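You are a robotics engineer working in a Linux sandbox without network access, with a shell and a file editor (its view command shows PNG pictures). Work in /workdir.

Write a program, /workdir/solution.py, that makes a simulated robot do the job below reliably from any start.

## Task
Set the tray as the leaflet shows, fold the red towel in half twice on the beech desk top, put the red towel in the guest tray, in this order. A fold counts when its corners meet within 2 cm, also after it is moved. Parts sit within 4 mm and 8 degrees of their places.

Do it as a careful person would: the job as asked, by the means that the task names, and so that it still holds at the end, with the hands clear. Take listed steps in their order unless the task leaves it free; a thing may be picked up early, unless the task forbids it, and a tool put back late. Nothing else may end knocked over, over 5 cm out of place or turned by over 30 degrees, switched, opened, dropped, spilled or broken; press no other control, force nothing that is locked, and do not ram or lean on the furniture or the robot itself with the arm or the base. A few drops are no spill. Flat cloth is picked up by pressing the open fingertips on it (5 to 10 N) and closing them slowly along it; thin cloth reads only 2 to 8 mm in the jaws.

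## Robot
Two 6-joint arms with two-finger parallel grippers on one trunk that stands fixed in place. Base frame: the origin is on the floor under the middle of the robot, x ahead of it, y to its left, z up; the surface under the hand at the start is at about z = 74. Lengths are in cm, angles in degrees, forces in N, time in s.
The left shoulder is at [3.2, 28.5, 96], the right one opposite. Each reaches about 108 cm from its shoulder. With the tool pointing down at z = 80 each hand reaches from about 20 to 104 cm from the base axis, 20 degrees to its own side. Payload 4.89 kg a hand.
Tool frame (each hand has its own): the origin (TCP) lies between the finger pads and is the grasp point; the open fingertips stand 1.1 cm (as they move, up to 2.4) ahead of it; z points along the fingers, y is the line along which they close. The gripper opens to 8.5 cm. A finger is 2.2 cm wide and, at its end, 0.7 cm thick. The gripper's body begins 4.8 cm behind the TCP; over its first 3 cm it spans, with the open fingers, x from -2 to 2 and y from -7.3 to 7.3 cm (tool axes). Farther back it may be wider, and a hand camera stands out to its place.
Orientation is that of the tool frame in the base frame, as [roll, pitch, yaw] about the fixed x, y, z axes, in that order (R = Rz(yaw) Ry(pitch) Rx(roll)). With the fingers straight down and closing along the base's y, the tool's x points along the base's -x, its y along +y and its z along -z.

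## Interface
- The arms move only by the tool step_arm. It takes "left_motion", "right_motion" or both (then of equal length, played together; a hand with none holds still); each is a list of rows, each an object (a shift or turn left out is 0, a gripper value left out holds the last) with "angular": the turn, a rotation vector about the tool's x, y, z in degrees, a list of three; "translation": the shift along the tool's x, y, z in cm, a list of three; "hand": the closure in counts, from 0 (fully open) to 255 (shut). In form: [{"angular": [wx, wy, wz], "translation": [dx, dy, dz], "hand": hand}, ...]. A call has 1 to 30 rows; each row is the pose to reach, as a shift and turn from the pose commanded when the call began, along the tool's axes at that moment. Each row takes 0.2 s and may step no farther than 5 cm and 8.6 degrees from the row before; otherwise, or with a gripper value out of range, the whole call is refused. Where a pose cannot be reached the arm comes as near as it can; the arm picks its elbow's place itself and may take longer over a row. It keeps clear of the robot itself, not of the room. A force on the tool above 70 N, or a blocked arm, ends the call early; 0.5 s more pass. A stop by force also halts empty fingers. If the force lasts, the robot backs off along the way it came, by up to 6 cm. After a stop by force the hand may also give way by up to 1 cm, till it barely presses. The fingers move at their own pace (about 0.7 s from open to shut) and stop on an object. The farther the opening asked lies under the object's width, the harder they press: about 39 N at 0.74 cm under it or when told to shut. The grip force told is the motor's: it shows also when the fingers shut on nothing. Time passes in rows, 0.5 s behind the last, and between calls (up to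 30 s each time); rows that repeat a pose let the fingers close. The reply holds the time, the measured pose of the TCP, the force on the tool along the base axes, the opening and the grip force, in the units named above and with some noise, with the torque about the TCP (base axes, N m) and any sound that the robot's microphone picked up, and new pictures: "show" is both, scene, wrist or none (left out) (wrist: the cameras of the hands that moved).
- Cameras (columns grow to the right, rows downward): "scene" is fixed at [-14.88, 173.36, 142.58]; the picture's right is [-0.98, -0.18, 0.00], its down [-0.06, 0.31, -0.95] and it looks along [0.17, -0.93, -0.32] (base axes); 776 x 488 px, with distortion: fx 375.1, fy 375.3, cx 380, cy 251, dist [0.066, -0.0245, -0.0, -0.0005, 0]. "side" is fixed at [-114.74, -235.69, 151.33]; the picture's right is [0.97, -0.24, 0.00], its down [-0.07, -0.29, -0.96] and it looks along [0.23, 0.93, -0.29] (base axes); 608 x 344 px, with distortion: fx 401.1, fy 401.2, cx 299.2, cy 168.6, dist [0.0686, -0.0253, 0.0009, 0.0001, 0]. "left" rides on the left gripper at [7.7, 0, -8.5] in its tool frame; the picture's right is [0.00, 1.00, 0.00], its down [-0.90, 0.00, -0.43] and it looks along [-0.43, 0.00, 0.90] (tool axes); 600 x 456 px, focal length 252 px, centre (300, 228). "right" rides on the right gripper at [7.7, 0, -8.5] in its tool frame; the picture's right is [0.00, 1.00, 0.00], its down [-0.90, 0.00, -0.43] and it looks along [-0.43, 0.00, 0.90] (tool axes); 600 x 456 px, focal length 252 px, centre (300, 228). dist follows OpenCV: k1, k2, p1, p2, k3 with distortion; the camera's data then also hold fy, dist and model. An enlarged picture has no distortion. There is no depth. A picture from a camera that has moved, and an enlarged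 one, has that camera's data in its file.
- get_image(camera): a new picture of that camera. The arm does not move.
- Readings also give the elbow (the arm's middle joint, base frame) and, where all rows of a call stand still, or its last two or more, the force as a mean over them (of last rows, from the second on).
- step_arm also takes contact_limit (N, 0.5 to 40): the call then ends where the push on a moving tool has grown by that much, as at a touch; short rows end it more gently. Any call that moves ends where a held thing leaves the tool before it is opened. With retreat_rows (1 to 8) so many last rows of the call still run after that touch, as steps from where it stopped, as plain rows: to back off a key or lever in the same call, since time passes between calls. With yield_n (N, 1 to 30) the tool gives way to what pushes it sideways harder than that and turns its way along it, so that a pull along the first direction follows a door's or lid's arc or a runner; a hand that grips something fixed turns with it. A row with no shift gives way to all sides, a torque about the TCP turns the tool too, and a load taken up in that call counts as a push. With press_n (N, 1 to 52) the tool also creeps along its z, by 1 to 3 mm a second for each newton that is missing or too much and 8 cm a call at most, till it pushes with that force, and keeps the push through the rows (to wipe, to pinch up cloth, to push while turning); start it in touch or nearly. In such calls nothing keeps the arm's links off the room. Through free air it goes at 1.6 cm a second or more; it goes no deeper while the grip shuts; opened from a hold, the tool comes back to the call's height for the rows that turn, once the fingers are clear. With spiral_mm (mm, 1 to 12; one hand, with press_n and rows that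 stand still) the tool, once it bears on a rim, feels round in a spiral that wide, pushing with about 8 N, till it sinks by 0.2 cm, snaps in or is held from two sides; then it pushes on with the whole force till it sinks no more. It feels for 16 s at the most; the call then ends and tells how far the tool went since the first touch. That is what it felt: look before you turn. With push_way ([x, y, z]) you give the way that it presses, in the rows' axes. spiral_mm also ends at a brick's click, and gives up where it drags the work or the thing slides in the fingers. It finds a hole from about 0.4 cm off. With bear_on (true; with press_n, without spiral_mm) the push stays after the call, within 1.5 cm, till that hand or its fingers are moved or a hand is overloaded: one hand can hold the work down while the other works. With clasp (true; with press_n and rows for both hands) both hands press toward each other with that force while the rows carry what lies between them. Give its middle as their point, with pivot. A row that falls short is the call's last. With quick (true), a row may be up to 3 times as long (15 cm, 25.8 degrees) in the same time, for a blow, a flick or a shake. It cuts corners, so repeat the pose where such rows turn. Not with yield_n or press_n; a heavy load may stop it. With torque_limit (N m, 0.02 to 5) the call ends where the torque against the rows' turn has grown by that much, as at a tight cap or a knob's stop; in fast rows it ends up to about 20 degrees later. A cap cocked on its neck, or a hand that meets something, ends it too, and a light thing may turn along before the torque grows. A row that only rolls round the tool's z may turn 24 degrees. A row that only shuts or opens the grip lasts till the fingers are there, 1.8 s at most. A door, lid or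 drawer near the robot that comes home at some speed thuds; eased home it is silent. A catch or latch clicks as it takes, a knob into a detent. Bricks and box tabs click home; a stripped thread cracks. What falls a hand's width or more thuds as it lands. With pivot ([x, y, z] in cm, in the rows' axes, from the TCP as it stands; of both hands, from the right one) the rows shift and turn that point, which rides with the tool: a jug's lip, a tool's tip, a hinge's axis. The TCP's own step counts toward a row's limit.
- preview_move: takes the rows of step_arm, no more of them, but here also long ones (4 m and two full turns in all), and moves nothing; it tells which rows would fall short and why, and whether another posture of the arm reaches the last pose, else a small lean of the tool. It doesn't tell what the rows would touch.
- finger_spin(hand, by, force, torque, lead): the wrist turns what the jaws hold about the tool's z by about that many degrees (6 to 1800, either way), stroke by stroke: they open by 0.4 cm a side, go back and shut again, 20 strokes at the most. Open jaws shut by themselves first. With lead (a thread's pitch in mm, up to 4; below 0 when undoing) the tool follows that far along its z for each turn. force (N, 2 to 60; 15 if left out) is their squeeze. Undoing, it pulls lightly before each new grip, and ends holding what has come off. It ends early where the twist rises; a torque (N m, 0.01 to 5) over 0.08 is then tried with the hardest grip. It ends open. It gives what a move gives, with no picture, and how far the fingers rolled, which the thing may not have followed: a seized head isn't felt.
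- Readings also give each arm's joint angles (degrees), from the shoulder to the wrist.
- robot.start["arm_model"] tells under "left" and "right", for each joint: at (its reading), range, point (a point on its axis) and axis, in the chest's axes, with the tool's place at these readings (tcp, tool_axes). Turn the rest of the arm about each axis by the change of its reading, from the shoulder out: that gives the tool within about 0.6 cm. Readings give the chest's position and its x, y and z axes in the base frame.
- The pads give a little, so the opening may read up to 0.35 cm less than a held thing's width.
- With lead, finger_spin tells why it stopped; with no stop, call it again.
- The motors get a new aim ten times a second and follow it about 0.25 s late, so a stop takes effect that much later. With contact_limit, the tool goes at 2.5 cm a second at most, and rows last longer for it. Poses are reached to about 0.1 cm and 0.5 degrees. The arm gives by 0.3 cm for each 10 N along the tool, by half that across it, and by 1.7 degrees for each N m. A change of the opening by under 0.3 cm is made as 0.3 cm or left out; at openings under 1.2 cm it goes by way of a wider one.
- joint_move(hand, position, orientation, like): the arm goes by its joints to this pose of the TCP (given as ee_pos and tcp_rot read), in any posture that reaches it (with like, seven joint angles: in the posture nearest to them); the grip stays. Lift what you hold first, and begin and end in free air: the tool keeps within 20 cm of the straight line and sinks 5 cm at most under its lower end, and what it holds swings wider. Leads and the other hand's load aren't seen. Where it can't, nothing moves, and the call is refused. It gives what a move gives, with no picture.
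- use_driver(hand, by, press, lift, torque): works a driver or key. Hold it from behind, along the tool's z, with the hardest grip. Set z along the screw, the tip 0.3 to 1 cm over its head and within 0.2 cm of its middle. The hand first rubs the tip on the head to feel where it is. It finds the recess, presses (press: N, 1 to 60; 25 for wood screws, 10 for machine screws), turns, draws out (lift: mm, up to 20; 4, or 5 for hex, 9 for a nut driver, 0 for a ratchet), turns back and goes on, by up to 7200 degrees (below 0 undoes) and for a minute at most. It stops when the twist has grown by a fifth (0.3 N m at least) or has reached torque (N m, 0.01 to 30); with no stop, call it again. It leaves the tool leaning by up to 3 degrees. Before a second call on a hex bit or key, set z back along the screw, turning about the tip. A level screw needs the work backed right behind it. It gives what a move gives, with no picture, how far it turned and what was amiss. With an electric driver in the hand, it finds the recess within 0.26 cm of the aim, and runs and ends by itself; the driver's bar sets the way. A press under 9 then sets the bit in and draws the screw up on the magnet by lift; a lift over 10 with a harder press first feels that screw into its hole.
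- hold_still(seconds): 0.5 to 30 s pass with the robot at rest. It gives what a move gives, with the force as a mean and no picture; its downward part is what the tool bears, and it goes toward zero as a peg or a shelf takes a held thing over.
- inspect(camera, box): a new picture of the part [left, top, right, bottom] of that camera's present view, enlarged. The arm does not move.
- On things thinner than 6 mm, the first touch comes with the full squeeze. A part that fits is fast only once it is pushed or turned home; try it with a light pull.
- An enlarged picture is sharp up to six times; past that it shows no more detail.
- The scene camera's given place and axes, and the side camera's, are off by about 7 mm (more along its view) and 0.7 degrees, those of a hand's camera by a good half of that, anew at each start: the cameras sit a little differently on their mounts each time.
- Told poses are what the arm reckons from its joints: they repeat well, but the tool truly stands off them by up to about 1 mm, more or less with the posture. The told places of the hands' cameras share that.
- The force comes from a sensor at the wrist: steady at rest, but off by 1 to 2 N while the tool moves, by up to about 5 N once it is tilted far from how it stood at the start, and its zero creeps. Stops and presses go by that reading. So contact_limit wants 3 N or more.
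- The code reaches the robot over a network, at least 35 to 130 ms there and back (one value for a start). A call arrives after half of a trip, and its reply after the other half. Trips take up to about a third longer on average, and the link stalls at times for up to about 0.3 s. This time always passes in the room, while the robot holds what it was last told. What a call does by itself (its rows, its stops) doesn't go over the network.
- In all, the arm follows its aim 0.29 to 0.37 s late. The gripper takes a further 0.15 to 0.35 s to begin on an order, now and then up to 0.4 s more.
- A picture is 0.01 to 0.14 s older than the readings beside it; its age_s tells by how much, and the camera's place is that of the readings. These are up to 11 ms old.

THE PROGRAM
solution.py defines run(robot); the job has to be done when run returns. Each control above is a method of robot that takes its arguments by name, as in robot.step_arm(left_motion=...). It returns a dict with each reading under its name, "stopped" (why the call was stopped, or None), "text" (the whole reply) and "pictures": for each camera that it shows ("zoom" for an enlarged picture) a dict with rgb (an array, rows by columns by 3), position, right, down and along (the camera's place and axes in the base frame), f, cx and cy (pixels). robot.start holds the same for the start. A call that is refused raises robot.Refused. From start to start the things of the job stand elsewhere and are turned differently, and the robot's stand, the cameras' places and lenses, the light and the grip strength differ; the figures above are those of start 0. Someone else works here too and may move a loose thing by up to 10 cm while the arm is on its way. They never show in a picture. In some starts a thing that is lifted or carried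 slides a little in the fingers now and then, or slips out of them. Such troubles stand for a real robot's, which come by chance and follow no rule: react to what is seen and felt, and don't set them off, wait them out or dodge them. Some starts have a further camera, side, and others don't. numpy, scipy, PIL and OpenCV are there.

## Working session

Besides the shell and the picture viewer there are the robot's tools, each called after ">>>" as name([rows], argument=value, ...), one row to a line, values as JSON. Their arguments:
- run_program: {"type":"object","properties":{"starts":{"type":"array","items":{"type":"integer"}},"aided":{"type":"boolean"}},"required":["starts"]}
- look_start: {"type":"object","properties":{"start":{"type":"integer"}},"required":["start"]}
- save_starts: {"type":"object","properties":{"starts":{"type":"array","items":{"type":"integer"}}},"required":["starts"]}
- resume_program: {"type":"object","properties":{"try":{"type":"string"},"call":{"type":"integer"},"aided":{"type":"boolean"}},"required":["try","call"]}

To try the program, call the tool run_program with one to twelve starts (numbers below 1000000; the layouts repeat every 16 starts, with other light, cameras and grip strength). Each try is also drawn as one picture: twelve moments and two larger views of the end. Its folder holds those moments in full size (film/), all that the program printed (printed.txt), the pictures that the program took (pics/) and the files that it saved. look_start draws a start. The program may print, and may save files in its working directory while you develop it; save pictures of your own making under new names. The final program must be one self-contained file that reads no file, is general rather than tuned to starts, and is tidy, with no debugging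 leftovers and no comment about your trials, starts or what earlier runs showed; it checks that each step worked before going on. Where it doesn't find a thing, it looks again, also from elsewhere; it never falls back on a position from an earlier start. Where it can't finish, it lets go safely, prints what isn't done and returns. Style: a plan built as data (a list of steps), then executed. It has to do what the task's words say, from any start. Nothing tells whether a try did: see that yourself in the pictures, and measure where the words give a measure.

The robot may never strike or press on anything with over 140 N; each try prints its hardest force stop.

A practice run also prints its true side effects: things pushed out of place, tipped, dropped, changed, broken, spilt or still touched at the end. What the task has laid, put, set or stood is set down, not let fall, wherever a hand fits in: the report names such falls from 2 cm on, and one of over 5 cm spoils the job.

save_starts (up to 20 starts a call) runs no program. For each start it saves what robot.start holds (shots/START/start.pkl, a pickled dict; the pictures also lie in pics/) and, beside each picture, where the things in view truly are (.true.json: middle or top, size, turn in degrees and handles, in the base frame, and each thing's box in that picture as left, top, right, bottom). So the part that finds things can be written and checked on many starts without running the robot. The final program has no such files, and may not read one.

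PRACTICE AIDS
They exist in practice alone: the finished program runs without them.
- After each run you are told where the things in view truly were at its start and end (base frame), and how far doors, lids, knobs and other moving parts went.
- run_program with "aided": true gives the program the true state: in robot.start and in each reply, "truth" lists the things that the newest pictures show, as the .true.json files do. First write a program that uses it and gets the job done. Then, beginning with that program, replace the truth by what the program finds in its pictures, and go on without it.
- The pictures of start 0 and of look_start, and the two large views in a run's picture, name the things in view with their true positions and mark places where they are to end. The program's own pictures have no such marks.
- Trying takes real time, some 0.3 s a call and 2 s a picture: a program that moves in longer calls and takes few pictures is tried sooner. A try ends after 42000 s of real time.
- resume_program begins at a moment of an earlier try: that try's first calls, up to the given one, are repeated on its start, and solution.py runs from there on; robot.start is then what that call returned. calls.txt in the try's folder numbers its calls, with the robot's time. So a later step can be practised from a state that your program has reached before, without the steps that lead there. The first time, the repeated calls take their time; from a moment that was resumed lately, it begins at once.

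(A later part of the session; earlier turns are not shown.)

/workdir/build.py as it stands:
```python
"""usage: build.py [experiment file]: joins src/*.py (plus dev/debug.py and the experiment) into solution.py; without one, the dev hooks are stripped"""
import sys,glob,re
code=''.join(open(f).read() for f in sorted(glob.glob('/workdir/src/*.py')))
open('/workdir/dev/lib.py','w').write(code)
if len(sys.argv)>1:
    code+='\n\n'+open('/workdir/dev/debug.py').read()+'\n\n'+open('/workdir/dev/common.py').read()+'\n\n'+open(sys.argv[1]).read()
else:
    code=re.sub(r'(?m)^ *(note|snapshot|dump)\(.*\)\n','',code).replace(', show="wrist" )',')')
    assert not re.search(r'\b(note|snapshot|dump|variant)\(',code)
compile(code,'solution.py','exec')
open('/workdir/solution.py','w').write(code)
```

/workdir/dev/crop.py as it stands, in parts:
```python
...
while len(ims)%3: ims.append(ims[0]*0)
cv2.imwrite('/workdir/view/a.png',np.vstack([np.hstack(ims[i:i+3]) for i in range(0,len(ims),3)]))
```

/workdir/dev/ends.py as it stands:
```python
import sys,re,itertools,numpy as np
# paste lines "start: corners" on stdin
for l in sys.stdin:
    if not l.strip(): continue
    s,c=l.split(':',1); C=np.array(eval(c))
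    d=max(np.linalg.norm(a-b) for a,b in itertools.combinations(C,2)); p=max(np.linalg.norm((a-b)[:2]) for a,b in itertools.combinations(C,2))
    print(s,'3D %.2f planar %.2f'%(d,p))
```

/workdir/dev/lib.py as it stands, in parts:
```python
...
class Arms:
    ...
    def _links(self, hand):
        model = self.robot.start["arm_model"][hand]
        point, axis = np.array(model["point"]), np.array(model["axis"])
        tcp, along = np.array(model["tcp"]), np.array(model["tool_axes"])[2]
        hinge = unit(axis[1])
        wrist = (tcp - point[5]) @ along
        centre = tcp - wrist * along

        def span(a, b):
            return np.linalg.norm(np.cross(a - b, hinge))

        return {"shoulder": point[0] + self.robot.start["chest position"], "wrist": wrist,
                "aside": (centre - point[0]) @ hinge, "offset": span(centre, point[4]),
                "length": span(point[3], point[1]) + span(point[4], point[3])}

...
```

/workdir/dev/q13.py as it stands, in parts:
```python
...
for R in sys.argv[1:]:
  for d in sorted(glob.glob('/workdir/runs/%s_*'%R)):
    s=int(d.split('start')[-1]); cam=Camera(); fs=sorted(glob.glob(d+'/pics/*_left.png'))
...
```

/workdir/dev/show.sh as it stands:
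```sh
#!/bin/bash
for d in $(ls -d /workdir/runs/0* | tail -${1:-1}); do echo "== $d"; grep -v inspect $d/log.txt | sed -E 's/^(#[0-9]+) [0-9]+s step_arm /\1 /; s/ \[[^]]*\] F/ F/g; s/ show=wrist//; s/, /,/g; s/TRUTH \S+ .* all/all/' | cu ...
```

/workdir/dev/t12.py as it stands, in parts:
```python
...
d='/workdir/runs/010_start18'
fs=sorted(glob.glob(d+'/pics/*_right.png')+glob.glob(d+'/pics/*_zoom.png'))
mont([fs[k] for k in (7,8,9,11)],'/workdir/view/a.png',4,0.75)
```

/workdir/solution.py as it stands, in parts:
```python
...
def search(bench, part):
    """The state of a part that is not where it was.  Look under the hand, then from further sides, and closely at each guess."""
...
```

```bash
cd /workdir && python build.py; sed -E 's/^(#[0-9]+) [0-9]+s step_arm /\1 /; s/ show=wrist//; s/, /,/g' runs/084_start228/log.txt | sed -n '8,$p' | cut -c1-170
```

```text
STEP fold it in half again
   corners [array([54.54,30.5 ]),array([54.63,-8.75])]
#3 t=564.3 | r21 [52.26,26.34,74.68] [-107.0,0.0,-90.2] F[1.2,-0.4,0.5] o6.19 g0
#4 t=565.5 | r3 [55.72,26.35,74.72] [-107.0,0.0,-90.2] F[0.7,-0.2,0.6] o6.19 g0
#5 t=568.0 | r9 [55.2,26.35,77.68] [-107.0,0.0,-90.2] F[1.3,0.2,0.3] o6.19 g0
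      towel [[54.9,-9.1,73.4],[55.2,-9.0,73.1],[54.5,30.4,74.1],[54.8,30.1,74.3]] 0.5 75.3
#6 t=569.7 | r2 [54.97,26.32,77.23] [-107.0,0.0,-90.2] F[1.2,-0.4,0.4] o5.49 g0 
#7 t=571.0 | r3 [55.65,26.28,77.25] [-107.0,0.0,-90.2] F[0.5,-0.2,0.4] o5.49 g0
      towel [[54.9,-9.1,73.4],[55.2,-9.0,73.1],[54.7,30.4,73.8],[55.0,30.1,74.0]] 0.5 75.3
#8 t=573.6 | r10 [54.67,26.33,75.26] [-107.2,0.4,-90.1] F[1.1,-0.5,0.8] o1.25 g0 
#9 t=575.7 | r7 [54.62,28.85,75.15] [-106.9,0.1,-89.8] F[1.1,-0.5,0.3] o1.25 g0
      towel [[54.9,-9.1,73.4],[55.2,-9.0,73.1],[54.7,30.5,74.5],[54.9,30.3,74.6]] 0.5 75.3
#10 t=581.6 | r2 [54.62,28.85,75.19] [-106.8,0.1,-89.8] F[1.4,-0.2,2.2] o0.29 g15
      towel [[54.9,-9.1,73.4],[55.2,-9.0,73.1],[54.8,30.5,74.9],[54.8,30.3,75.1]] 0.5 75.3
   clamped [0.29]
#11 t=584.5 | l11 [66.63,29.38,77.13] [-176.9,0.2,-179.7] F[-0.4,-0.1,0.2] o4.03 g0
      towel [[54.9,-9.1,73.4],[55.2,-9.0,73.1],[54.8,30.6,75.0],[54.9,30.4,75.1]] 0.5 75.3
   touch left [66.6 29.2] changed 0.02
#12 t=586.0 | l4 [66.6,29.28,76.34] [-177.1,0.2,-179.7] F[-1.2,-0.5,6.2] o4.08 g0 press_n=7.0
#13 t=588.0 | l7 [66.69,28.0,76.52] [-176.9,0.1,-179.7] F[-0.6,1.8,7.0] o1.17 g0 press_n=7.0
      towel [[55.0,-8.7,73.4],[55.3,-8.5,73.1],[54.8,30.6,75.0],[54.9,30.4,75.1]] 0.49 75.7
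#14 t=593.9 | l2 [66.67,27.92,76.54] [-176.8,0.2,-179.8] F[-2.5,1.2,7.3] o0.60 g16 press_n=7.0
      towel [[55.0,-8.6,73.4],[55.3,-8.5,73.1],[54.8,30.6,75.0],[54.9,30.4,75.1]] 0.48 75.8
   scooped 0.6
#15 t=597.4 | l14 [66.97,11.33,88.01] [179.9,-4.0,180.0] F[-2.6,0.0,-0.3] o0.52 g35 | r14 [54.95,10.92,88.41] [-179.8,65.0,-179.8] F[3.7,0.0,0.1] o0.29 g16
      towel [[55.0,-8.7,73.4],[55.4,-8.6,73.1],[55.9,11.0,89.8],[55.7,10.9,89.3]] 0.31 89.8
#16 t=600.9 | l14 [67.14,-5.17,77.83] [180.0,-8.2,-179.9] F[-10.6,-3.6,-2.4] o0.57 g35 | r14 [55.66,-6.8,76.92] [124.7,-0.3,90.4] F[11.2,3.9,2.8] o0.29 g35
      towel [[55.0,-8.9,73.5],[55.3,-8.8,73.2],[56.0,-8.7,76.6],[55.9,-7.9,76.6]] 0.25 77.3
#17 t=602.6 | l5 [67.47,-6.48,78.29] [179.7,-8.0,-180.0] F[0.0,0.1,-0.1] o2.96 g0
      towel [[55.0,-9.0,73.5],[55.3,-8.8,73.2],[55.8,-8.8,76.5],[55.6,-8.0,76.5]] 0.25 76.6
#18 t=604.4 | l6 [67.52,-7.99,84.33] [179.7,-8.0,-180.0] F[0.2,0.1,-0.9] o2.96 g0
#19 t=606.3 | r6 [56.54,-6.86,78.16] [125.1,-0.2,89.9] F[0.7,-0.2,-0.2] o3.56 g0
      towel [[55.0,-9.0,73.4],[55.3,-8.8,73.1],[55.7,-9.1,76.6],[55.7,-8.3,76.7]] 0.25 77.1
#20 t=609.2 | r11 [50.59,-6.91,89.16] [125.1,-0.2,89.9] F[0.9,-0.1,-0.2] o3.56 g0
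      towel [[55.1,-9.0,73.2],[55.4,-8.8,73.0],[55.4,-9.3,74.8],[55.2,-8.8,74.8]] 0.25 76.2
#21 t=613.1 | l16 [62.06,42.08,102.05] [-180.0,-0.2,179.9] F[0.2,-0.3,0.2] o8.53 g0 | r16 [61.6,-0.74,111.96] [-180.0,0.2,-180.0] F[0.4,-0.4,-0.4] o8.48 g0
#22 192s inspect camera=right box=[233,91,389,209]
   TRUTH [[55.1,-9.0,73.2],[55.4,-8.8,73.0],[55.4,-9.3,74.8],[55.2,-8.8,74.8]] sides 0.4 0.5 / 1.6 1.9 diag 1.7 1.8 all 1.87
   folded? share 0.239 [61.5  0.9] [13.4 19. ] 2.5 [13.5 13.  19.  19.1] even 0.64
STEP lay it in the tray
   tray [ 74.25 -40.  ] guess [ 74.  -40.4] score 0.77
#23 t=618.3 | r22 [51.72,-6.67,74.66] [-107.1,0.0,-67.5] F[1.7,-0.1,0.6] o6.19 g0
#24 t=619.6 | r3 [55.23,-5.2,74.56] [-107.2,0.0,-67.6] F[1.7,-0.2,0.6] o6.19 g0
#25 t=621.9 | r8 [55.03,-5.27,77.57] [-107.2,0.0,-67.6] F[1.8,0.0,0.2] o6.19 g0
      towel [[54.9,-9.1,74.9],[55.0,-8.8,74.3],[55.4,-9.3,75.3],[55.3,-8.9,75.3]] 0.26 76.2
#26 t=623.5 | r2 [54.83,-5.43,77.26] [-107.2,0.0,-67.6] F[2.2,-0.1,0.4] o5.49 g0 
#27 t=624.8 | r3 [55.25,-5.25,77.27] [-107.2,0.0,-67.6] F[1.4,0.2,0.2] o5.49 g0
      towel [[54.9,-9.1,74.9],[55.1,-8.8,74.3],[55.4,-9.3,75.3],[55.3,-8.9,75.3]] 0.26 76.2
#28 t=626.7 | r6 [54.67,-5.47,76.02] [-107.2,0.0,-67.6] F[1.9,0.1,0.6] o2.99 g0 
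#29 t=628.7 | r7 [54.68,-8.1,76.02] [-107.2,0.0,-67.6] F[1.7,0.5,0.2] o2.99 g0
      towel [[54.9,-9.1,74.7],[55.1,-8.8,74.4],[55.4,-9.4,75.1],[55.3,-9.0,75.0]] 0.26 76.2
#30 t=630.4 | r5 [54.26,-8.27,75.04] [-106.7,0.0,-67.6] F[1.8,0.2,0.6] o0.91 g0 
#31 t=631.9 | r2 [54.33,-8.24,75.25] [-106.3,-0.3,-67.6] F[2.8,0.4,4.1] o0.39 g34
      towel [[54.9,-9.1,75.0],[55.1,-8.8,74.8],[55.4,-9.4,75.1],[55.2,-9.0,75.0]] 0.26 76.2
   clamped [0.39]
#32 t=635.9 | r17 [65.79,-10.97,101.26] [-159.9,-26.2,-64.4] F[0.1,0.0,-0.4] o0.39 g35
      towel [[66.3,-11.8,101.3],[66.3,-11.9,101.0],[66.7,-12.2,101.3],[66.5,-12.0,101.1]] 0.09 101.3
#33 t=640.0 | r17 [85.04,-44.85,101.59] [-155.7,-34.2,-134.3] F[-1.9,0.0,0.4] o0.39 g35
      towel [[84.3,-45.7,101.8],[84.4,-45.6,101.5],[84.1,-46.3,101.9],[84.3,-46.0,101.6]] 0.09 101.9
#34 t=644.3 | r18 [66.07,-33.85,77.62] [-133.4,-27.2,-145.8] F[-0.7,-1.1,2.7] o0.39 g35
      towel [[65.2,-34.7,77.8],[65.4,-34.6,77.5],[65.0,-35.2,77.9],[65.2,-35.0,77.6]] 0.25 77.9
#35 t=646.1 | r6 [67.21,-34.69,78.56] [-133.8,-27.5,-145.6] F[-2.3,0.0,0.7] o3.48 g0 
#36 t=649.0 | r11 [66.09,-28.77,89.59] [-133.8,-27.5,-145.6] F[-2.1,-0.3,0.8] o3.48 g0
      towel [[64.1,-34.0,74.9],[64.2,-34.1,74.6],[64.2,-34.5,75.6],[64.2,-34.6,75.4]] 0.25 77.6
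#37 t=651.9 | l11 [62.08,42.03,102.05] [179.9,-0.2,179.9] F[0.4,-0.3,-0.1] o8.53 g0 | r11 [74.19,-40.0,111.97] [180.0,0.0,-179.9] F[0.0,0.1,-0.7] o8.53 g0
#38 317s inspect camera=right box=[194,71,399,227]
   TRUTH [[64.1,-34.0,74.9],[64.2,-34.1,74.6],[64.2,-34.5,75.6],[64.2,-34.6,75.4]] sides 0.3 0.2 / 0.8 1.1 diag 0.9 0.9 all 1.08
   tray [ 74.25 -40.75] guess [ 74.2 -40. ] score 0.83
   stowed? [10.25  8.  ]
   folded? share 0.261 [ 74.2 -40.7] [19.6 14. ] 2.4 [20.  18.8 14.3 14.3] even 0.59
```

```bash
cd /workdir && cp src/g_towel.py /tmp/g_084.py && python - <<'E'
import glob,re,numpy as np
for f in sorted(glob.glob('runs/06[35]_*/log.txt')+glob.glob('runs/07[2-49]_*/log.txt')+glob.glob('runs/08[0-4]_*/log.txt')):
    T=[np.array(eval(re.search(r'TRUTH (\S+)',l).group(1))) for l in open(f) if 'TRUTH' in l]
    if len(T)<3: continue
    A,B,C=T[-3:]; low=np.argsort(A[:,1])[:2]; top=np.argsort(A[:,1])[2:]
    fr=56.8 if A[:,0].mean()<58.5 else 61.8
    sp=lambda C:np.linalg.norm(C[:,None]-C[None],axis=-1).max()
    print(f[5:17],'F2 jut low %.1f top %.1f z %.1f %.1f'%(fr-B[low,0].mean(),fr-B[top,0].mean(),B[low,2].min(),B[top,2].max()),'d',(B[top].mean(0)-B[low].mean(0)).round(1),'%.2f'%sp(B),'| END d',(C[top].mean(0)-C[low].mean(0)).round(1),'%.2f'%sp(C))
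E
grep -n "end = right\|far_start, far_end" dev/old/solution_062.py runs/063_start172/solution.py runs/065_start189/solution.py runs/075_start205/solution.py | cut -c1-200
```

```text
063_start172 F2 jut low 1.1 top 1.8 z 72.5 75.9 d [-0.7 -0.1  1.8] 3.55 | END d [0.  0.1 0.8] 1.44
063_start173 F2 jut low 1.2 top 1.7 z 73.8 74.5 d [-0.5  0.1  0.4] 0.99 | END d [0.2 0.2 0.4] 0.96
063_start174 F2 jut low 1.5 top 1.8 z 73.8 74.7 d [-0.2  0.2  0.4] 0.99 | END d [0.4 0.2 0.1] 0.72
063_start175 F2 jut low 1.3 top 1.4 z 73.5 75.1 d [-0.1  0.5  1.4] 1.71 | END d [ 0.7 -0.1  0.6] 1.19
063_start176 F2 jut low 1.0 top 1.6 z 74.0 74.8 d [-0.6  0.3  0.4] 1.04 | END d [0.6 0.3 0.3] 1.10
063_start177 F2 jut low 1.6 top 2.0 z 73.5 74.6 d [-0.4  0.2  0.8] 1.22 | END d [0.4 0.4 0.3] 0.98
063_start178 F2 jut low 1.4 top 1.8 z 73.8 75.2 d [-0.4 -0.3  0.8] 1.57 | END d [-0.2  0.4  0.5] 1.07
063_start179 F2 jut low 2.1 top 2.9 z 73.0 73.8 d [-0.9 -0.1  0.6] 1.28 | END d [-0.2  0.8  0.3] 1.10
063_start180 F2 jut low 1.7 top 2.1 z 73.2 74.5 d [-0.5  0.1  0.7] 1.48 | END d [0.6 0.3 0.4] 1.16
063_start181 F2 jut low 1.5 top 2.0 z 73.2 75.5 d [-0.5  0.5  1.4] 2.38 | END d [0.9 0.3 0.9] 1.85
063_start182 F2 jut low 1.8 top 1.9 z 73.2 74.9 d [-0.1 -0.6  1. ] 1.77 | END d [-0.4 -0.1  0.3] 1.02
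063_start183 F2 jut low 1.6 top 2.1 z 73.2 74.5 d [-0.6  0.1  0.6] 1.39 | END d [0.2 0.1 0.2] 0.66
065_start189 F2 jut low 1.2 top 1.8 z 73.8 74.9 d [-0.5 -0.3  0.7] 1.44 | END d [0.1 0.5 0.5] 0.87
065_start191 F2 jut low 1.6 top 1.7 z 73.5 74.6 d [-0.  -0.4  0.7] 1.26 | END d [0.  0.  0.4] 0.62
065_start192 F2 jut low 1.5 top 1.8 z 73.5 74.9 d [-0.3  0.2  0.8] 1.51 | END d [ 0.5 -0.1  0.4] 1.02
065_start193 F2 jut low 1.0 top 1.2 z 74.1 74.8 d [-0.2  0.   0.4] 0.83 | END d [0.2 0.4 0.4] 1.12
065_start194 F2 jut low 1.3 top 1.9 z 73.7 75.0 d [-0.6  0.1  0.6] 1.56 | END d [0.4 0.4 0.7] 1.33
065_start195 F2 jut low 1.5 top 2.5 z 73.1 74.4 d [-1.   0.   0.8] 2.08 | END d [0.4 0.7 0.4] 1.39
065_start196 F2 jut low 1.6 top 3.3 z 72.9 73.9 d [-1.8 -0.5  0.5] 2.25 | END d [-0.2  1.9  0.1] 2.13
065_start199 F2 jut low 1.2 top 1.7 z 72.6 74.6 d [-0.5  0.3  1.1] 2.25 | END d [0.5 0.  0.4] 1.12
065_start200 F2 jut low 1.5 top 1.7 z 73.3 74.6 d [-0.1  0.2  0.8] 1.32 | END d [0.4 0.  0.6] 0.90
065_start201 F2 jut low 1.3 top 1.1 z 74.0 74.7 d [ 0.2 -0.4  0.5] 0.83 | END d [ 0.  -0.4  0.3] 0.95
065_start202 F2 jut low 1.4 top 1.8 z 73.5 75.0 d [-0.4 -0.2  0.8] 1.62 | END d [-0.   0.1  0.3] 0.70
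065_start204 F2 jut low 1.9 top 2.3 z 72.4 73.4 d [-0.5  0.3  0.4] 1.24 | END d [0.8 2.  0.9] 3.92
072_start196 F2 jut low 1.6 top 2.1 z 73.1 74.4 d [-0.5 -1.4  0.8] 2.20 | END d [-1.1 -0.2  0. ] 1.17
073_start194 F2 jut low 1.4 top 1.5 z 73.7 74.9 d [-0.1 -0.1  0.7] 1.33 | END d [ 0.1 -0.2  0.8] 1.33
074_start204 F2 jut low 1.8 top 2.4 z 72.7 74.0 d [-0.6  0.3  0.6] 1.69 | END d [0.4 0.1 0.3] 1.22
079_start209 F2 jut low 1.5 top 1.8 z 72.7 75.1 d [-0.2 -0.7  1.9] 2.59 | END d [-0.3 -0.6  0.4] 1.08
080_start213 F2 jut low 1.8 top 1.8 z 73.7 75.7 d [ 0.  -0.2  1.2] 2.12 | END d [ 0.  -0.3  0.6] 1.08
082_start228 F2 jut low 1.6 top 1.5 z 73.0 75.2 d [ 0.1 -0.2  1.9] 2.26 | END d [ 0.1 -0.6  1. ] 1.36
083_start228 F2 jut low 1.5 top 1.8 z 73.2 75.2 d [-0.3 -0.1  1.8] 2.18 | END d [-0.2  0.1  0.7] 0.99
084_start228 F2 jut low 1.5 top 1.5 z 73.0 74.8 d [ 0.  -0.2  1.7] 1.87 | END d [ 0.  -0.5  0.8] 1.08
dev/old/solution_062.py:1657:    end = right + (start - left) * (1.0, -1.0) + (0.15, 0.25)
dev/old/solution_062.py:1659:    far_start, far_end = fingertips(bench, "left"), far_right + (0.6, 4.5)
runs/063_start172/solution.py:1683:    end = right + (start - left) * (1.0, -1.0) + (0.15, 0.25)
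runs/063_start172/solution.py:1685:    far_start, far_end = fingertips(bench, "left"), far_right + (0.6, 4.5)
runs/065_start189/solution.py:1685:    end = right + (start - left) * (1.0, -1.0) + (0.4, 0.25)
runs/065_start189/solution.py:1687:    far_start, far_end = fingertips(bench, "left"), far_right + (0.45, 4.5)
runs/075_start205/solution.py:1661:    end = right + (start - left) * (1.0, -1.0) + (0.6, 0.25)
runs/075_start205/solution.py:1663:    far_start, far_end = fingertips(bench, "left"), far_right + (0.35, 4.0)
```

```bash
cd /workdir && sed -i 's/(1.0, -1.0) + (0.6, 0.25)/(1.0, -1.0) + (0.35, 0.25)/; s/far_right + (0.35, 4.0)/far_right + (0.1, 4.0)/' src/g_towel.py && python dev/mock.py 56.8 -45 1 2>&1 | tail -5; python build.py && cp -r src dev/old/src_085 && cp solution.py dev/old/solution_085.py && diff dev/old/solution_081.py solution.py
```

```text
Traceback (most recent call last):
  File "/workdir/dev/mock.py", line 88, in <module>
    rob=Robot(); spy=S.Spy(rob); b=S.Bench(spy); rob.arms=b.arms; b.overview(); b.front=FRONT
                     ^^^^^
AttributeError: module 'solution' has no attribute 'Spy'
1308c1308
<     wide, out, narrow = 6.2, (0.5 if layers == 4 else 0.8), 0.7 + 0.15 * layers
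---
>     wide, out = 6.2, (0.5 if layers == 4 else 0.8)
1309a1310
>     narrow = {1: 0.85, 2: 1.2, 4: 3.0}[layers]  # the upper finger would drag a thick stack along
1316a1318,1319
>     if layers == 4:
>         arms.grip_moving(poses(0.05, -0.1, 0.9, beside=0.0), narrow, 0.9)
1677c1680
<     end = right + (start - left) * (1.0, -1.0) + (0.6, 0.25)
---
>     end = right + (start - left) * (1.0, -1.0) + (0.35, 0.25)
1679c1682
<     far_start, far_end = fingertips(bench, "left"), far_right + (0.35, 4.0)
---
>     far_start, far_end = fingertips(bench, "left"), far_right + (0.1, 4.0)
```

>>> run_program(starts=[229,230,231,232,233,234,235,236,237,238,239,240])

```text
start 229: the program ran to its end; ended at 454 s after 171 calls; force stops 0; side effects: none; picture: runs/085_start229/film.png
truly, at the start (base frame, cm): clay cup middle [84.5, -23.9, 77.6], turned -34.0 degrees; tea strainer middle [74.6, -9.5, 76.4], turned -85.0 degrees; clay lid middle [71.9, -18.9, 75.5], turned 94.0 degrees; sugar pot middle [83.0, -13.6, 76.8], turned 22.0 degrees; red towel middle [81.9, 25.1, 75.9], its own corners [[73.5, 22.8, 74.1], [80.5, 15.5, 74.1], [90.8, 37.2, 74.1], [75.0, 34.7, 75.5]], 31% lying open; beech desk top top [87.8, -6.0, 74.0], turned -90.0 degrees; guest tray top [74.0, -40.5, 74.5], turned -90.0 degrees; guest tray middle [79.6, -40.5, 75.0], turned -90.0 degrees
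truly, at the end (base frame, cm): clay cup middle [92.1, -45.0, 78.1], turned -24.0 degrees; tea strainer middle [92.0, -44.9, 80.1], turned -85.0 degrees; clay lid middle [92.1, -45.0, 83.4], turned 94.0 degrees; sugar pot middle [92.1, -35.5, 77.3], turned 29.0 degrees; red towel middle [73.6, -40.6, 75.2], its own corners [[64.2, -34.5, 75.1], [64.1, -34.4, 74.9], [64.0, -34.7, 74.8], [64.0, -34.6, 74.6]], 25% lying open; beech desk top top [87.8, -6.0, 74.0], turned -90.0 degrees; guest tray top [74.0, -40.5, 74.5], turned -90.0 degrees; guest tray middle [79.6, -40.5, 75.0], turned -90.0 degrees

start 230: the program ran to its end; ended at 432 s after 163 calls; force stops 0; side effects: none; picture: runs/085_start230/film.png
truly, at the start (base frame, cm): clay cup middle [89.5, -15.3, 77.6], turned 175.0 degrees; tea strainer middle [89.2, -4.9, 76.4], turned 32.0 degrees; clay lid middle [69.2, -18.0, 75.5], turned -125.0 degrees; sugar pot middle [79.1, -23.5, 76.8], turned -153.0 degrees; red towel middle [81.5, 23.8, 75.7], its own corners [[74.1, 16.4, 74.1], [84.9, 15.6, 74.1], [86.3, 40.3, 74.1], [69.9, 29.3, 74.1]], 37% lying open; beech desk top top [92.8, -6.0, 74.0], turned -90.0 degrees; guest tray top [79.0, -40.5, 74.5], turned -90.0 degrees; guest tray middle [84.6, -40.5, 75.0], turned -90.0 degrees
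truly, at the end (base frame, cm): clay cup middle [97.1, -45.1, 78.1], turned -154.0 degrees; tea strainer middle [97.1, -45.1, 80.1], turned 32.0 degrees; clay lid middle [97.1, -45.1, 83.4], turned -125.0 degrees; sugar pot middle [97.0, -35.6, 77.3], turned -148.0 degrees; red towel middle [79.0, -40.6, 75.1], its own corners [[69.3, -34.7, 74.8], [69.8, -33.5, 74.6], [69.3, -34.6, 75.1], [69.9, -34.2, 74.9]], 27% lying open; beech desk top top [92.8, -6.0, 74.0], turned -90.0 degrees; guest tray top [79.0, -40.5, 74.5], turned -90.0 degrees; guest tray middle [84.6, -40.5, 75.0], turned -90.0 degrees

start 231: the program ran to its end; ended at 399 s after 157 calls; force stops 0; side effects: none; picture: runs/085_start231/film.png
truly, at the start (base frame, cm): clay cup middle [77.9, -9.0, 77.6], turned 172.0 degrees; tea strainer middle [74.5, 1.8, 76.4], turned -169.0 degrees; clay lid middle [67.6, -20.4, 75.5], turned 95.0 degrees; sugar pot middle [86.2, -10.3, 76.8], turned 37.0 degrees; red towel middle [77.7, 31.7, 75.9], its own corners [[68.5, 29.3, 74.4], [75.3, 21.2, 74.1], [89.0, 43.5, 74.1], [72.0, 47.5, 74.1]], 37% lying open; beech desk top top [87.8, -1.0, 74.0], turned -90.0 degrees; guest tray top [74.0, -35.5, 74.5], turned -90.0 degrees; guest tray middle [79.6, -35.5, 75.0], turned -90.0 degrees
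truly, at the end (base frame, cm): clay cup middle [92.2, -40.0, 78.1], turned 173.0 degrees; tea strainer middle [92.2, -40.1, 80.1], turned -168.0 degrees; clay lid middle [92.2, -40.0, 83.4], turned 96.0 degrees; sugar pot middle [92.1, -30.5, 77.3], turned 41.0 degrees; red towel middle [74.6, -35.5, 75.4], its own corners [[64.6, -29.9, 74.6], [64.9, -30.2, 74.8], [64.7, -30.1, 75.0], [64.8, -29.8, 74.9]], 24% lying open; beech desk top top [87.8, -1.0, 74.0], turned -90.0 degrees; guest tray top [74.0, -35.5, 74.5], turned -90.0 degrees; guest tray middle [79.6, -35.5, 75.0], turned -90.0 degrees

start 232: the program ran to its end; ended at 435 s after 168 calls; force stops 0; side effects: none; picture: runs/085_start232/film.png
truly, at the start (base frame, cm): clay cup middle [91.0, -14.1, 77.6], turned 164.0 degrees; tea strainer middle [88.6, -4.6, 76.4], turned 30.0 degrees; clay lid middle [71.3, -16.0, 75.5], turned 136.0 degrees; sugar pot middle [73.3, 1.9, 76.8], turned 103.0 degrees; red towel middle [74.4, 28.1, 75.7], its own corners [[67.5, 28.3, 74.1], [70.7, 19.8, 74.1], [87.4, 37.3, 74.1], [75.8, 44.7, 74.1]], 36% lying open; beech desk top top [87.8, -1.0, 74.0], turned -90.0 degrees; guest tray top [74.0, -35.5, 74.5], turned -90.0 degrees; guest tray middle [79.6, -35.5, 75.0], turned -90.0 degrees
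truly, at the end (base frame, cm): clay cup middle [92.0, -39.9, 78.1], turned -176.0 degrees; tea strainer middle [92.1, -39.9, 80.1], turned 31.0 degrees; clay lid middle [92.1, -39.9, 83.4], turned 136.0 degrees; sugar pot middle [92.0, -30.5, 77.3], turned 108.0 degrees; red towel middle [73.5, -35.8, 75.2], its own corners [[64.1, -29.7, 74.8], [64.0, -29.7, 74.6], [63.9, -29.9, 75.1], [63.4, -29.8, 74.9]], 24% lying open; beech desk top top [87.8, -1.0, 74.0], turned -90.0 degrees; guest tray top [74.0, -35.5, 74.5], turned -90.0 degrees; guest tray middle [79.6, -35.5, 75.0], turned -90.0 degrees

start 233: the program ran to its end; ended at 589 s after 222 calls; force stops 0; side effects: none; picture: runs/085_start233/film.png
truly, at the start (base frame, cm): clay cup middle [91.6, -14.2, 77.6], turned 56.0 degrees; tea strainer middle [82.6, -15.1, 76.4], turned -84.0 degrees; clay lid middle [78.0, -4.6, 75.5], turned -129.0 degrees; sugar pot middle [77.2, -24.0, 76.8], turned -35.0 degrees; red towel middle [81.0, 28.8, 75.7], its own corners [[74.4, 28.1, 74.1], [77.7, 18.9, 74.1], [90.4, 40.5, 74.1], [75.4, 32.6, 74.9]], 30% lying open; beech desk top top [87.8, -6.0, 74.0], turned -90.0 degrees; guest tray top [74.0, -40.5, 74.5], turned -90.0 degrees; guest tray middle [79.6, -40.5, 75.0], turned -90.0 degrees
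truly, at the end (base frame, cm): clay cup middle [92.0, -45.0, 78.1], turned -146.0 degrees; tea strainer middle [92.0, -44.9, 80.1], turned -84.0 degrees; clay lid middle [92.0, -45.0, 83.4], turned -126.0 degrees; sugar pot middle [92.1, -35.4, 77.3], turned -31.0 degrees; red towel middle [73.7, -40.1, 75.2], its own corners [[63.5, -34.7, 74.6], [63.6, -34.8, 74.8], [63.9, -34.5, 75.1], [63.9, -34.6, 75.3]], 25% lying open; beech desk top top [87.8, -6.0, 74.0], turned -90.0 degrees; guest tray top [74.0, -40.5, 74.5], turned -90.0 degrees; guest tray middle [79.6, -40.5, 75.0], turned -90.0 degrees
once more: the right hand was stopped: stopped in row 5 (right hand): the held thing left the tool; the commanded pose is now the measured one
once more: the right hand was stopped: stopped in row 5 (right hand): the held thing left the tool; the commanded pose is now the measured one

start 234: the program ran to its end; ended at 585 s after 211 calls; force stops 0; side effects: none; picture: runs/085_start234/film.png
truly, at the start (base frame, cm): clay cup middle [79.5, -14.1, 77.6], turned -123.0 degrees; tea strainer middle [90.8, -11.8, 76.4], turned -154.0 degrees; clay lid middle [67.1, -9.8, 75.5], turned 21.0 degrees; sugar pot middle [75.7, -23.7, 76.8], turned 76.0 degrees; red towel middle [81.2, 21.5, 75.9], its own corners [[73.9, 20.5, 74.2], [78.0, 11.7, 74.1], [95.3, 33.3, 74.1], [76.5, 25.1, 74.6]], 32% lying open; beech desk top top [87.8, -6.0, 74.0], turned -90.0 degrees; guest tray top [74.0, -40.5, 74.5], turned -90.0 degrees; guest tray middle [79.6, -40.5, 75.0], turned -90.0 degrees
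truly, at the end (base frame, cm): clay cup middle [92.1, -45.0, 78.1], turned -123.0 degrees; tea strainer middle [92.1, -45.0, 80.1], turned -154.0 degrees; clay lid middle [92.1, -45.1, 83.4], turned 21.0 degrees; sugar pot middle [92.0, -35.5, 77.3], turned 81.0 degrees; red towel middle [74.0, -40.7, 75.2], its own corners [[63.8, -34.6, 74.6], [64.5, -35.0, 74.9], [64.2, -35.0, 75.4], [64.6, -34.8, 75.4]], 25% lying open; beech desk top top [87.8, -6.0, 74.0], turned -90.0 degrees; guest tray top [74.0, -40.5, 74.5], turned -90.0 degrees; guest tray middle [79.6, -40.5, 75.0], turned -90.0 degrees

start 235: the program ran to its end; ended at 643 s after 234 calls; force stops 0; side effects: none; picture: runs/085_start235/film.png
truly, at the start (base frame, cm): clay cup middle [89.7, -11.2, 77.6], turned -20.0 degrees; tea strainer middle [78.2, -8.1, 76.4], turned -60.0 degrees; clay lid middle [66.5, -16.9, 75.5], turned -71.0 degrees; sugar pot middle [65.6, -7.8, 76.8], turned 142.0 degrees; red towel middle [77.0, 30.9, 75.8], its own corners [[67.4, 29.2, 74.1], [77.1, 22.4, 74.1], [82.1, 42.1, 74.1], [67.9, 35.4, 75.8]], 29% lying open; beech desk top top [87.8, -1.0, 74.0], turned -90.0 degrees; guest tray top [74.0, -35.5, 74.5], turned -90.0 degrees; guest tray middle [79.6, -35.5, 75.0], turned -90.0 degrees
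truly, at the end (base frame, cm): clay cup middle [92.1, -40.0, 78.1], turned -20.0 degrees; tea strainer middle [92.1, -40.0, 80.1], turned -60.0 degrees; clay lid middle [92.1, -40.0, 83.4], turned -31.0 degrees; sugar pot middle [92.1, -30.5, 77.3], turned 147.0 degrees; red towel middle [73.6, -35.7, 74.9], its own corners [[64.3, -29.3, 75.8], [64.1, -29.5, 75.6], [63.9, -29.7, 75.1], [64.1, -29.3, 74.7]], 27% lying open; beech desk top top [87.8, -1.0, 74.0], turned -90.0 degrees; guest tray top [74.0, -35.5, 74.5], turned -90.0 degrees; guest tray middle [79.6, -35.5, 75.0], turned -90.0 degrees

start 236: the program ran to its end; ended at 635 s after 228 calls; force stops 0; side effects: none; picture: runs/085_start236/film.png
truly, at the start (base frame, cm): clay cup middle [82.0, -17.0, 77.6], turned -37.0 degrees; tea strainer middle [90.6, -7.4, 76.4], turned -94.0 degrees; clay lid middle [72.0, -10.8, 75.5], turned 74.0 degrees; sugar pot middle [64.0, -23.5, 76.8], turned -155.0 degrees; red towel middle [78.2, 21.3, 76.1], its own corners [[72.0, 18.8, 74.1], [78.0, 11.3, 74.1], [82.8, 35.0, 74.1], [69.2, 23.8, 74.1]], 29% lying open; beech desk top top [87.8, -6.0, 74.0], turned -90.0 degrees; guest tray top [74.0, -40.5, 74.5], turned -90.0 degrees; guest tray middle [79.6, -40.5, 75.0], turned -90.0 degrees
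truly, at the end (base frame, cm): clay cup middle [92.1, -45.1, 78.1], turned -37.0 degrees; tea strainer middle [92.2, -45.1, 80.1], turned -94.0 degrees; clay lid middle [92.2, -45.2, 83.4], turned 74.0 degrees; sugar pot middle [92.1, -35.5, 77.3], turned -150.0 degrees; red towel middle [74.2, -40.7, 75.2], its own corners [[64.9, -33.8, 75.0], [64.8, -34.6, 75.0], [64.4, -34.9, 75.0], [64.7, -34.6, 75.1]], 25% lying open; beech desk top top [87.8, -6.0, 74.0], turned -90.0 degrees; guest tray top [74.0, -40.5, 74.5], turned -90.0 degrees; guest tray middle [79.6, -40.5, 75.0], turned -90.0 degrees

start 237: the program ran to its end; ended at 477 s after 182 calls; force stops 0; side effects: none; picture: runs/085_start237/film.png
truly, at the start (base frame, cm): clay cup middle [84.1, -1.3, 77.6], turned 124.0 degrees; tea strainer middle [72.6, 2.6, 76.4], turned -61.0 degrees; clay lid middle [72.5, -18.4, 75.5], turned 6.0 degrees; sugar pot middle [83.2, -11.5, 76.8], turned 102.0 degrees; red towel middle [77.0, 26.1, 75.9], its own corners [[69.7, 25.3, 74.3], [73.7, 16.1, 74.1], [89.7, 36.4, 74.1], [72.5, 31.1, 74.7]], 31% lying open; beech desk top top [87.8, -1.0, 74.0], turned -90.0 degrees; guest tray top [74.0, -35.5, 74.5], turned -90.0 degrees; guest tray middle [79.6, -35.5, 75.0], turned -90.0 degrees
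truly, at the end (base frame, cm): clay cup middle [92.2, -40.0, 78.1], turned 104.0 degrees; tea strainer middle [92.1, -40.0, 80.1], turned -61.0 degrees; clay lid middle [92.2, -39.9, 83.4], turned 6.0 degrees; sugar pot middle [92.0, -30.5, 77.3], turned 106.0 degrees; red towel middle [73.8, -35.5, 75.2], its own corners [[63.7, -30.0, 74.9], [63.6, -30.5, 74.6], [64.0, -30.0, 75.4], [64.0, -30.0, 75.0]], 25% lying open; beech desk top top [87.8, -1.0, 74.0], turned -90.0 degrees; guest tray top [74.0, -35.5, 74.5], turned -90.0 degrees; guest tray middle [79.6, -35.5, 75.0], turned -90.0 degrees

start 238: the program ran to its end; ended at 503 s after 188 calls; force stops 0; side effects: none; picture: runs/085_start238/film.png
truly, at the start (base frame, cm): clay cup middle [64.3, -3.0, 77.6], turned -98.0 degrees; tea strainer middle [69.6, -14.8, 76.4], turned -72.0 degrees; clay lid middle [80.1, -14.7, 75.5], turned 71.0 degrees; sugar pot middle [91.7, -22.8, 76.8], turned 68.0 degrees; red towel middle [79.4, 18.8, 76.2], its own corners [[73.5, 21.8, 74.1], [75.7, 12.5, 74.1], [92.3, 24.4, 74.1], [73.7, 23.8, 74.1]], 26% lying open; beech desk top top [87.8, -6.0, 74.0], turned -90.0 degrees; guest tray top [74.0, -40.5, 74.5], turned -90.0 degrees; guest tray middle [79.6, -40.5, 75.0], turned -90.0 degrees
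truly, at the end (base frame, cm): clay cup middle [92.2, -45.0, 78.1], turned -99.0 degrees; tea strainer middle [92.1, -45.1, 80.1], turned -72.0 degrees; clay lid middle [92.2, -45.0, 83.4], turned 71.0 degrees; sugar pot middle [92.1, -35.5, 77.3], turned 73.0 degrees; red towel middle [74.2, -40.5, 75.2], its own corners [[64.2, -34.1, 75.0], [64.5, -34.6, 75.1], [64.4, -34.7, 75.2], [64.7, -34.7, 75.4]], 25% lying open; beech desk top top [87.8, -6.0, 74.0], turned -90.0 degrees; guest tray top [74.0, -40.5, 74.5], turned -90.0 degrees; guest tray middle [79.6, -40.5, 75.0], turned -90.0 degrees

start 239: the program ran to its end; ended at 427 s after 165 calls; force stops 0; side effects: none; picture: runs/085_start239/film.png
truly, at the start (base frame, cm): clay cup middle [91.0, -3.0, 77.6], turned -171.0 degrees; tea strainer middle [77.9, -11.0, 76.4], turned -62.0 degrees; clay lid middle [81.6, 0.2, 75.5], turned 166.0 degrees; sugar pot middle [86.2, -14.9, 76.8], turned 110.0 degrees; red towel middle [87.2, 31.9, 75.6], its own corners [[81.0, 31.4, 74.8], [84.6, 22.3, 74.1], [100.3, 44.0, 74.1], [87.1, 48.8, 74.1]], 37% lying open; beech desk top top [92.8, 4.0, 74.0], turned -90.0 degrees; guest tray top [79.0, -30.5, 74.5], turned -90.0 degrees; guest tray middle [84.6, -30.5, 75.0], turned -90.0 degrees
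truly, at the end (base frame, cm): clay cup middle [97.1, -34.9, 78.1], turned -171.0 degrees; tea strainer middle [97.1, -35.0, 80.1], turned -61.0 degrees; clay lid middle [97.0, -34.9, 83.4], turned 165.0 degrees; sugar pot middle [97.1, -25.4, 77.3], turned 116.0 degrees; red towel middle [78.7, -30.6, 75.2], its own corners [[68.9, -24.7, 74.7], [68.8, -25.3, 74.6], [68.7, -24.8, 74.9], [68.7, -25.0, 74.8]], 25% lying open; beech desk top top [92.8, 4.0, 74.0], turned -90.0 degrees; guest tray top [79.0, -30.5, 74.5], turned -90.0 degrees; guest tray middle [84.6, -30.5, 75.0], turned -90.0 degrees

start 240: the program ran to its end; ended at 695 s after 258 calls; force stops 0; side effects: none; picture: runs/085_start240/film.png
truly, at the start (base frame, cm): clay cup middle [91.3, -11.0, 77.6], turned -79.0 degrees; tea strainer middle [79.3, -21.8, 76.4], turned -10.0 degrees; clay lid middle [60.8, -13.8, 75.5], turned -113.0 degrees; sugar pot middle [68.9, -14.8, 76.8], turned -89.0 degrees; red towel middle [72.8, 24.8, 75.5], its own corners [[66.2, 23.9, 74.1], [69.5, 15.1, 74.1], [86.0, 35.7, 74.1], [71.0, 42.4, 74.1]], 42% lying open; beech desk top top [87.8, -6.0, 74.0], turned -90.0 degrees; guest tray top [74.0, -40.5, 74.5], turned -90.0 degrees; guest tray middle [79.6, -40.5, 75.0], turned -90.0 degrees
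truly, at the end (base frame, cm): clay cup middle [92.1, -45.0, 78.1], turned -79.0 degrees; tea strainer middle [92.1, -44.9, 80.1], turned -10.0 degrees; clay lid middle [92.1, -44.9, 83.4], turned -113.0 degrees; sugar pot middle [92.0, -35.5, 77.3], turned -83.0 degrees; red towel middle [74.0, -40.5, 75.3], its own corners [[64.2, -34.5, 74.8], [64.6, -34.4, 74.6], [64.4, -33.7, 74.9], [64.4, -33.9, 74.8]], 25% lying open; beech desk top top [87.8, -6.0, 74.0], turned -90.0 degrees; guest tray top [74.0, -40.5, 74.5], turned -90.0 degrees; guest tray middle [79.6, -40.5, 75.0], turned -90.0 degrees
setback in 'fold it in half': the towel does not lie as it should
```

```bash
cd /workdir && python dev/ends.py <<'E'
229:[[64.2, -34.5, 75.1], [64.1, -34.4, 74.9], [64.0, -34.7, 74.8], [64.0, -34.6, 74.6]]
230:[[69.3, -34.7, 74.8], [69.8, -33.5, 74.6], [69.3, -34.6, 75.1], [69.9, -34.2, 74.9]]
231:[[64.6, -29.9, 74.6], [64.9, -30.2, 74.8], [64.7, -30.1, 75.0], [64.8, -29.8, 74.9]]
232:[[64.1, -29.7, 74.8], [64.0, -29.7, 74.6], [63.9, -29.9, 75.1], [63.4, -29.8, 74.9]]
233:[[63.5, -34.7, 74.6], [63.6, -34.8, 74.8], [63.9, -34.5, 75.1], [63.9, -34.6, 75.3]]
234:[[63.8, -34.6, 74.6], [64.5, -35.0, 74.9], [64.2, -35.0, 75.4], [64.6, -34.8, 75.4]]
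235:[[64.3, -29.3, 75.8], [64.1, -29.5, 75.6], [63.9, -29.7, 75.1], [64.1, -29.3, 74.7]]
236:[[64.9, -33.8, 75.0], [64.8, -34.6, 75.0], [64.4, -34.9, 75.0], [64.7, -34.6, 75.1]]
237:[[63.7, -30.0, 74.9], [63.6, -30.5, 74.6], [64.0, -30.0, 75.4], [64.0, -30.0, 75.0]]
238:[[64.2, -34.1, 75.0], [64.5, -34.6, 75.1], [64.4, -34.7, 75.2], [64.7, -34.7, 75.4]]
239:[[68.9, -24.7, 74.7], [68.8, -25.3, 74.6], [68.7, -24.8, 74.9], [68.7, -25.0, 74.8]]
240:[[64.2, -34.5, 74.8], [64.6, -34.4, 74.6], [64.4, -33.7, 74.9], [64.4, -33.9, 74.8]]
E
cmp solution.py dev/old/solution_085.py; cat runs/085_start2{33,40}/printed.txt; python - <<'E'
import cv2,numpy as np,glob
ims=[]
for d in sorted(glob.glob('/workdir/runs/085_*')):
    print(d[-3:],sorted(glob.glob(d+'/film/*'))[-2:]) if d.endswith('229') else 0
E
```

```text
229 3D 0.55 planar 0.32
230 3D 1.32 planar 1.30
231 3D 0.47 planar 0.42
232 3D 0.71 planar 0.71
233 3D 0.81 planar 0.45
234 3D 1.15 planar 0.82
235 3D 1.12 planar 0.57
236 3D 1.21 planar 1.21
237 3D 1.02 planar 0.64
238 3D 0.88 planar 0.78
239 3D 0.62 planar 0.61
240 3D 0.83 planar 0.82
once more: the right hand was stopped: stopped in row 5 (right hand): the held thing left the tool; the commanded pose is now the measured one
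once more: the right hand was stopped: stopped in row 5 (right hand): the held thing left the tool; the commanded pose is now the measured one
setback in 'fold it in half': the towel does not lie as it should
229 ['/workdir/runs/085_start229/film/10_384s.png', '/workdir/runs/085_start229/film/11_454s.png']
```

View /workdir/runs/085_start233/film.png

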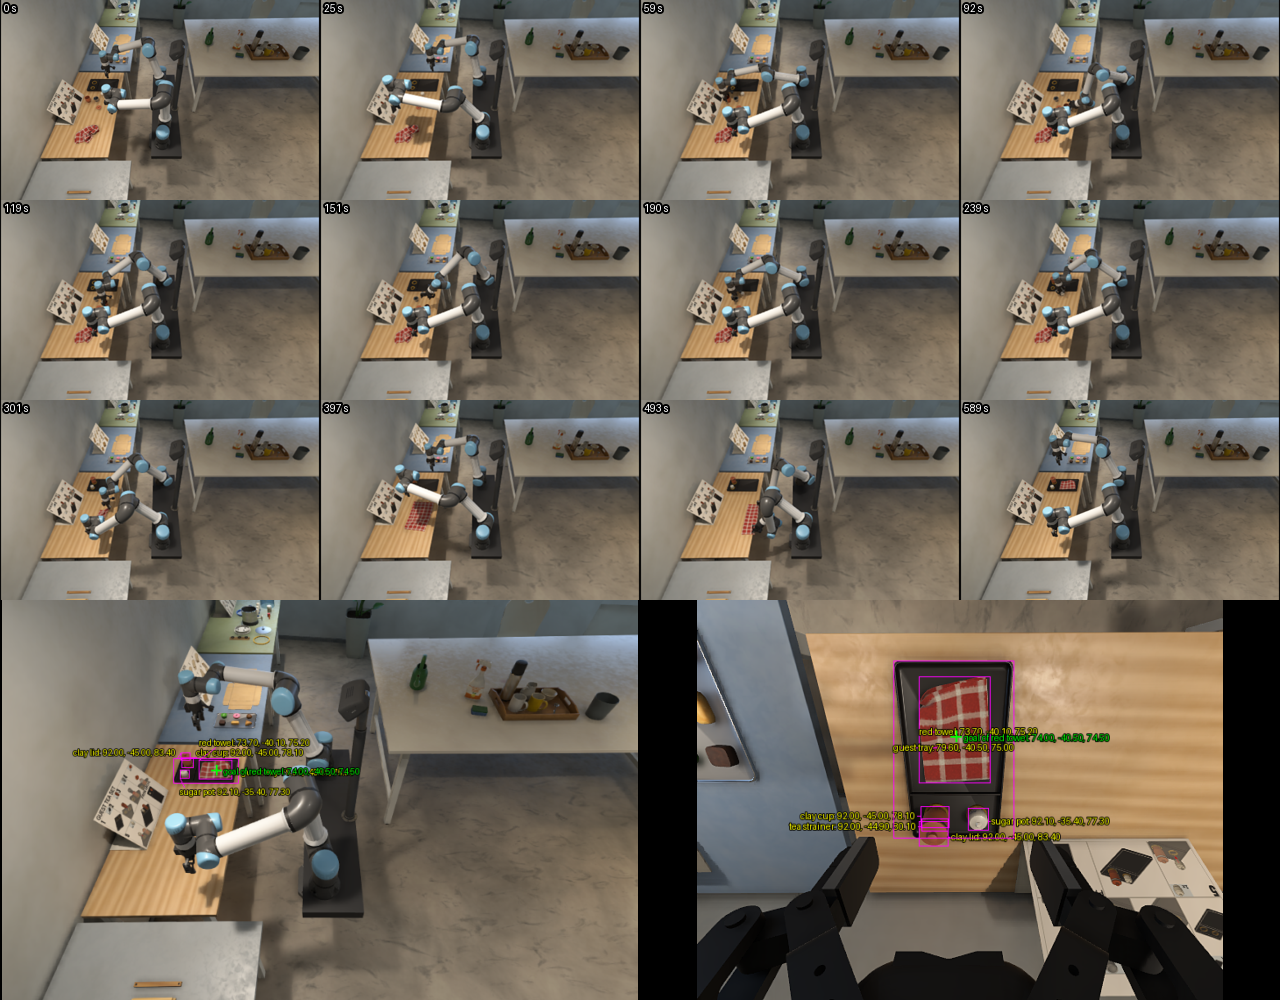

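```bash
cd /workdir && cat > dev/finals.py <<'E'
"""finals.py RUN: the last picture of the tray in each try, rectified"""
import cv2,glob,json,numpy as np,sys
ims=[]
for d in sorted(glob.glob('/workdir/runs/%s_*'%sys.argv[1])):
    f=sorted(glob.glob(d+'/pics/*_right.png'))[-1]; c=json.load(open(f[:-4]+'.json')); p=np.array(c['position']); im=cv2.imread(f)
    A=np.array([c['right'],c['down'],c['along']]); s=0.1
    X,Y=np.meshgrid((p[0]-8+np.arange(480)*s)[::-1],p[1]+(130-np.arange(260))*s,indexing='ij')
    l=(np.stack([X,Y,X*0+75],-1)-p)@A.T; u=c['cx']+c['f']*l[...,0]/l[...,2]; v=c['cy']+c['f']*l[...,1]/l[...,2]
    o=cv2.remap(im,u.astype('f4'),v.astype('f4'),cv2.INTER_CUBIC); o=np.clip(o*(80/max(o.mean(),1)),0,255).astype('u1')
    cv2.putText(o,d[-3:],(3,14),0,0.5,(0,255,255),1); ims.append(o)
while len(ims)%6: ims.append(ims[0]*0)
cv2.imwrite('/workdir/view/a.png',np.vstack([np.hstack(ims[i:i+6]) for i in range(0,len(ims),6)]))
E
python dev/finals.py 085
```

```text
(no output)
```

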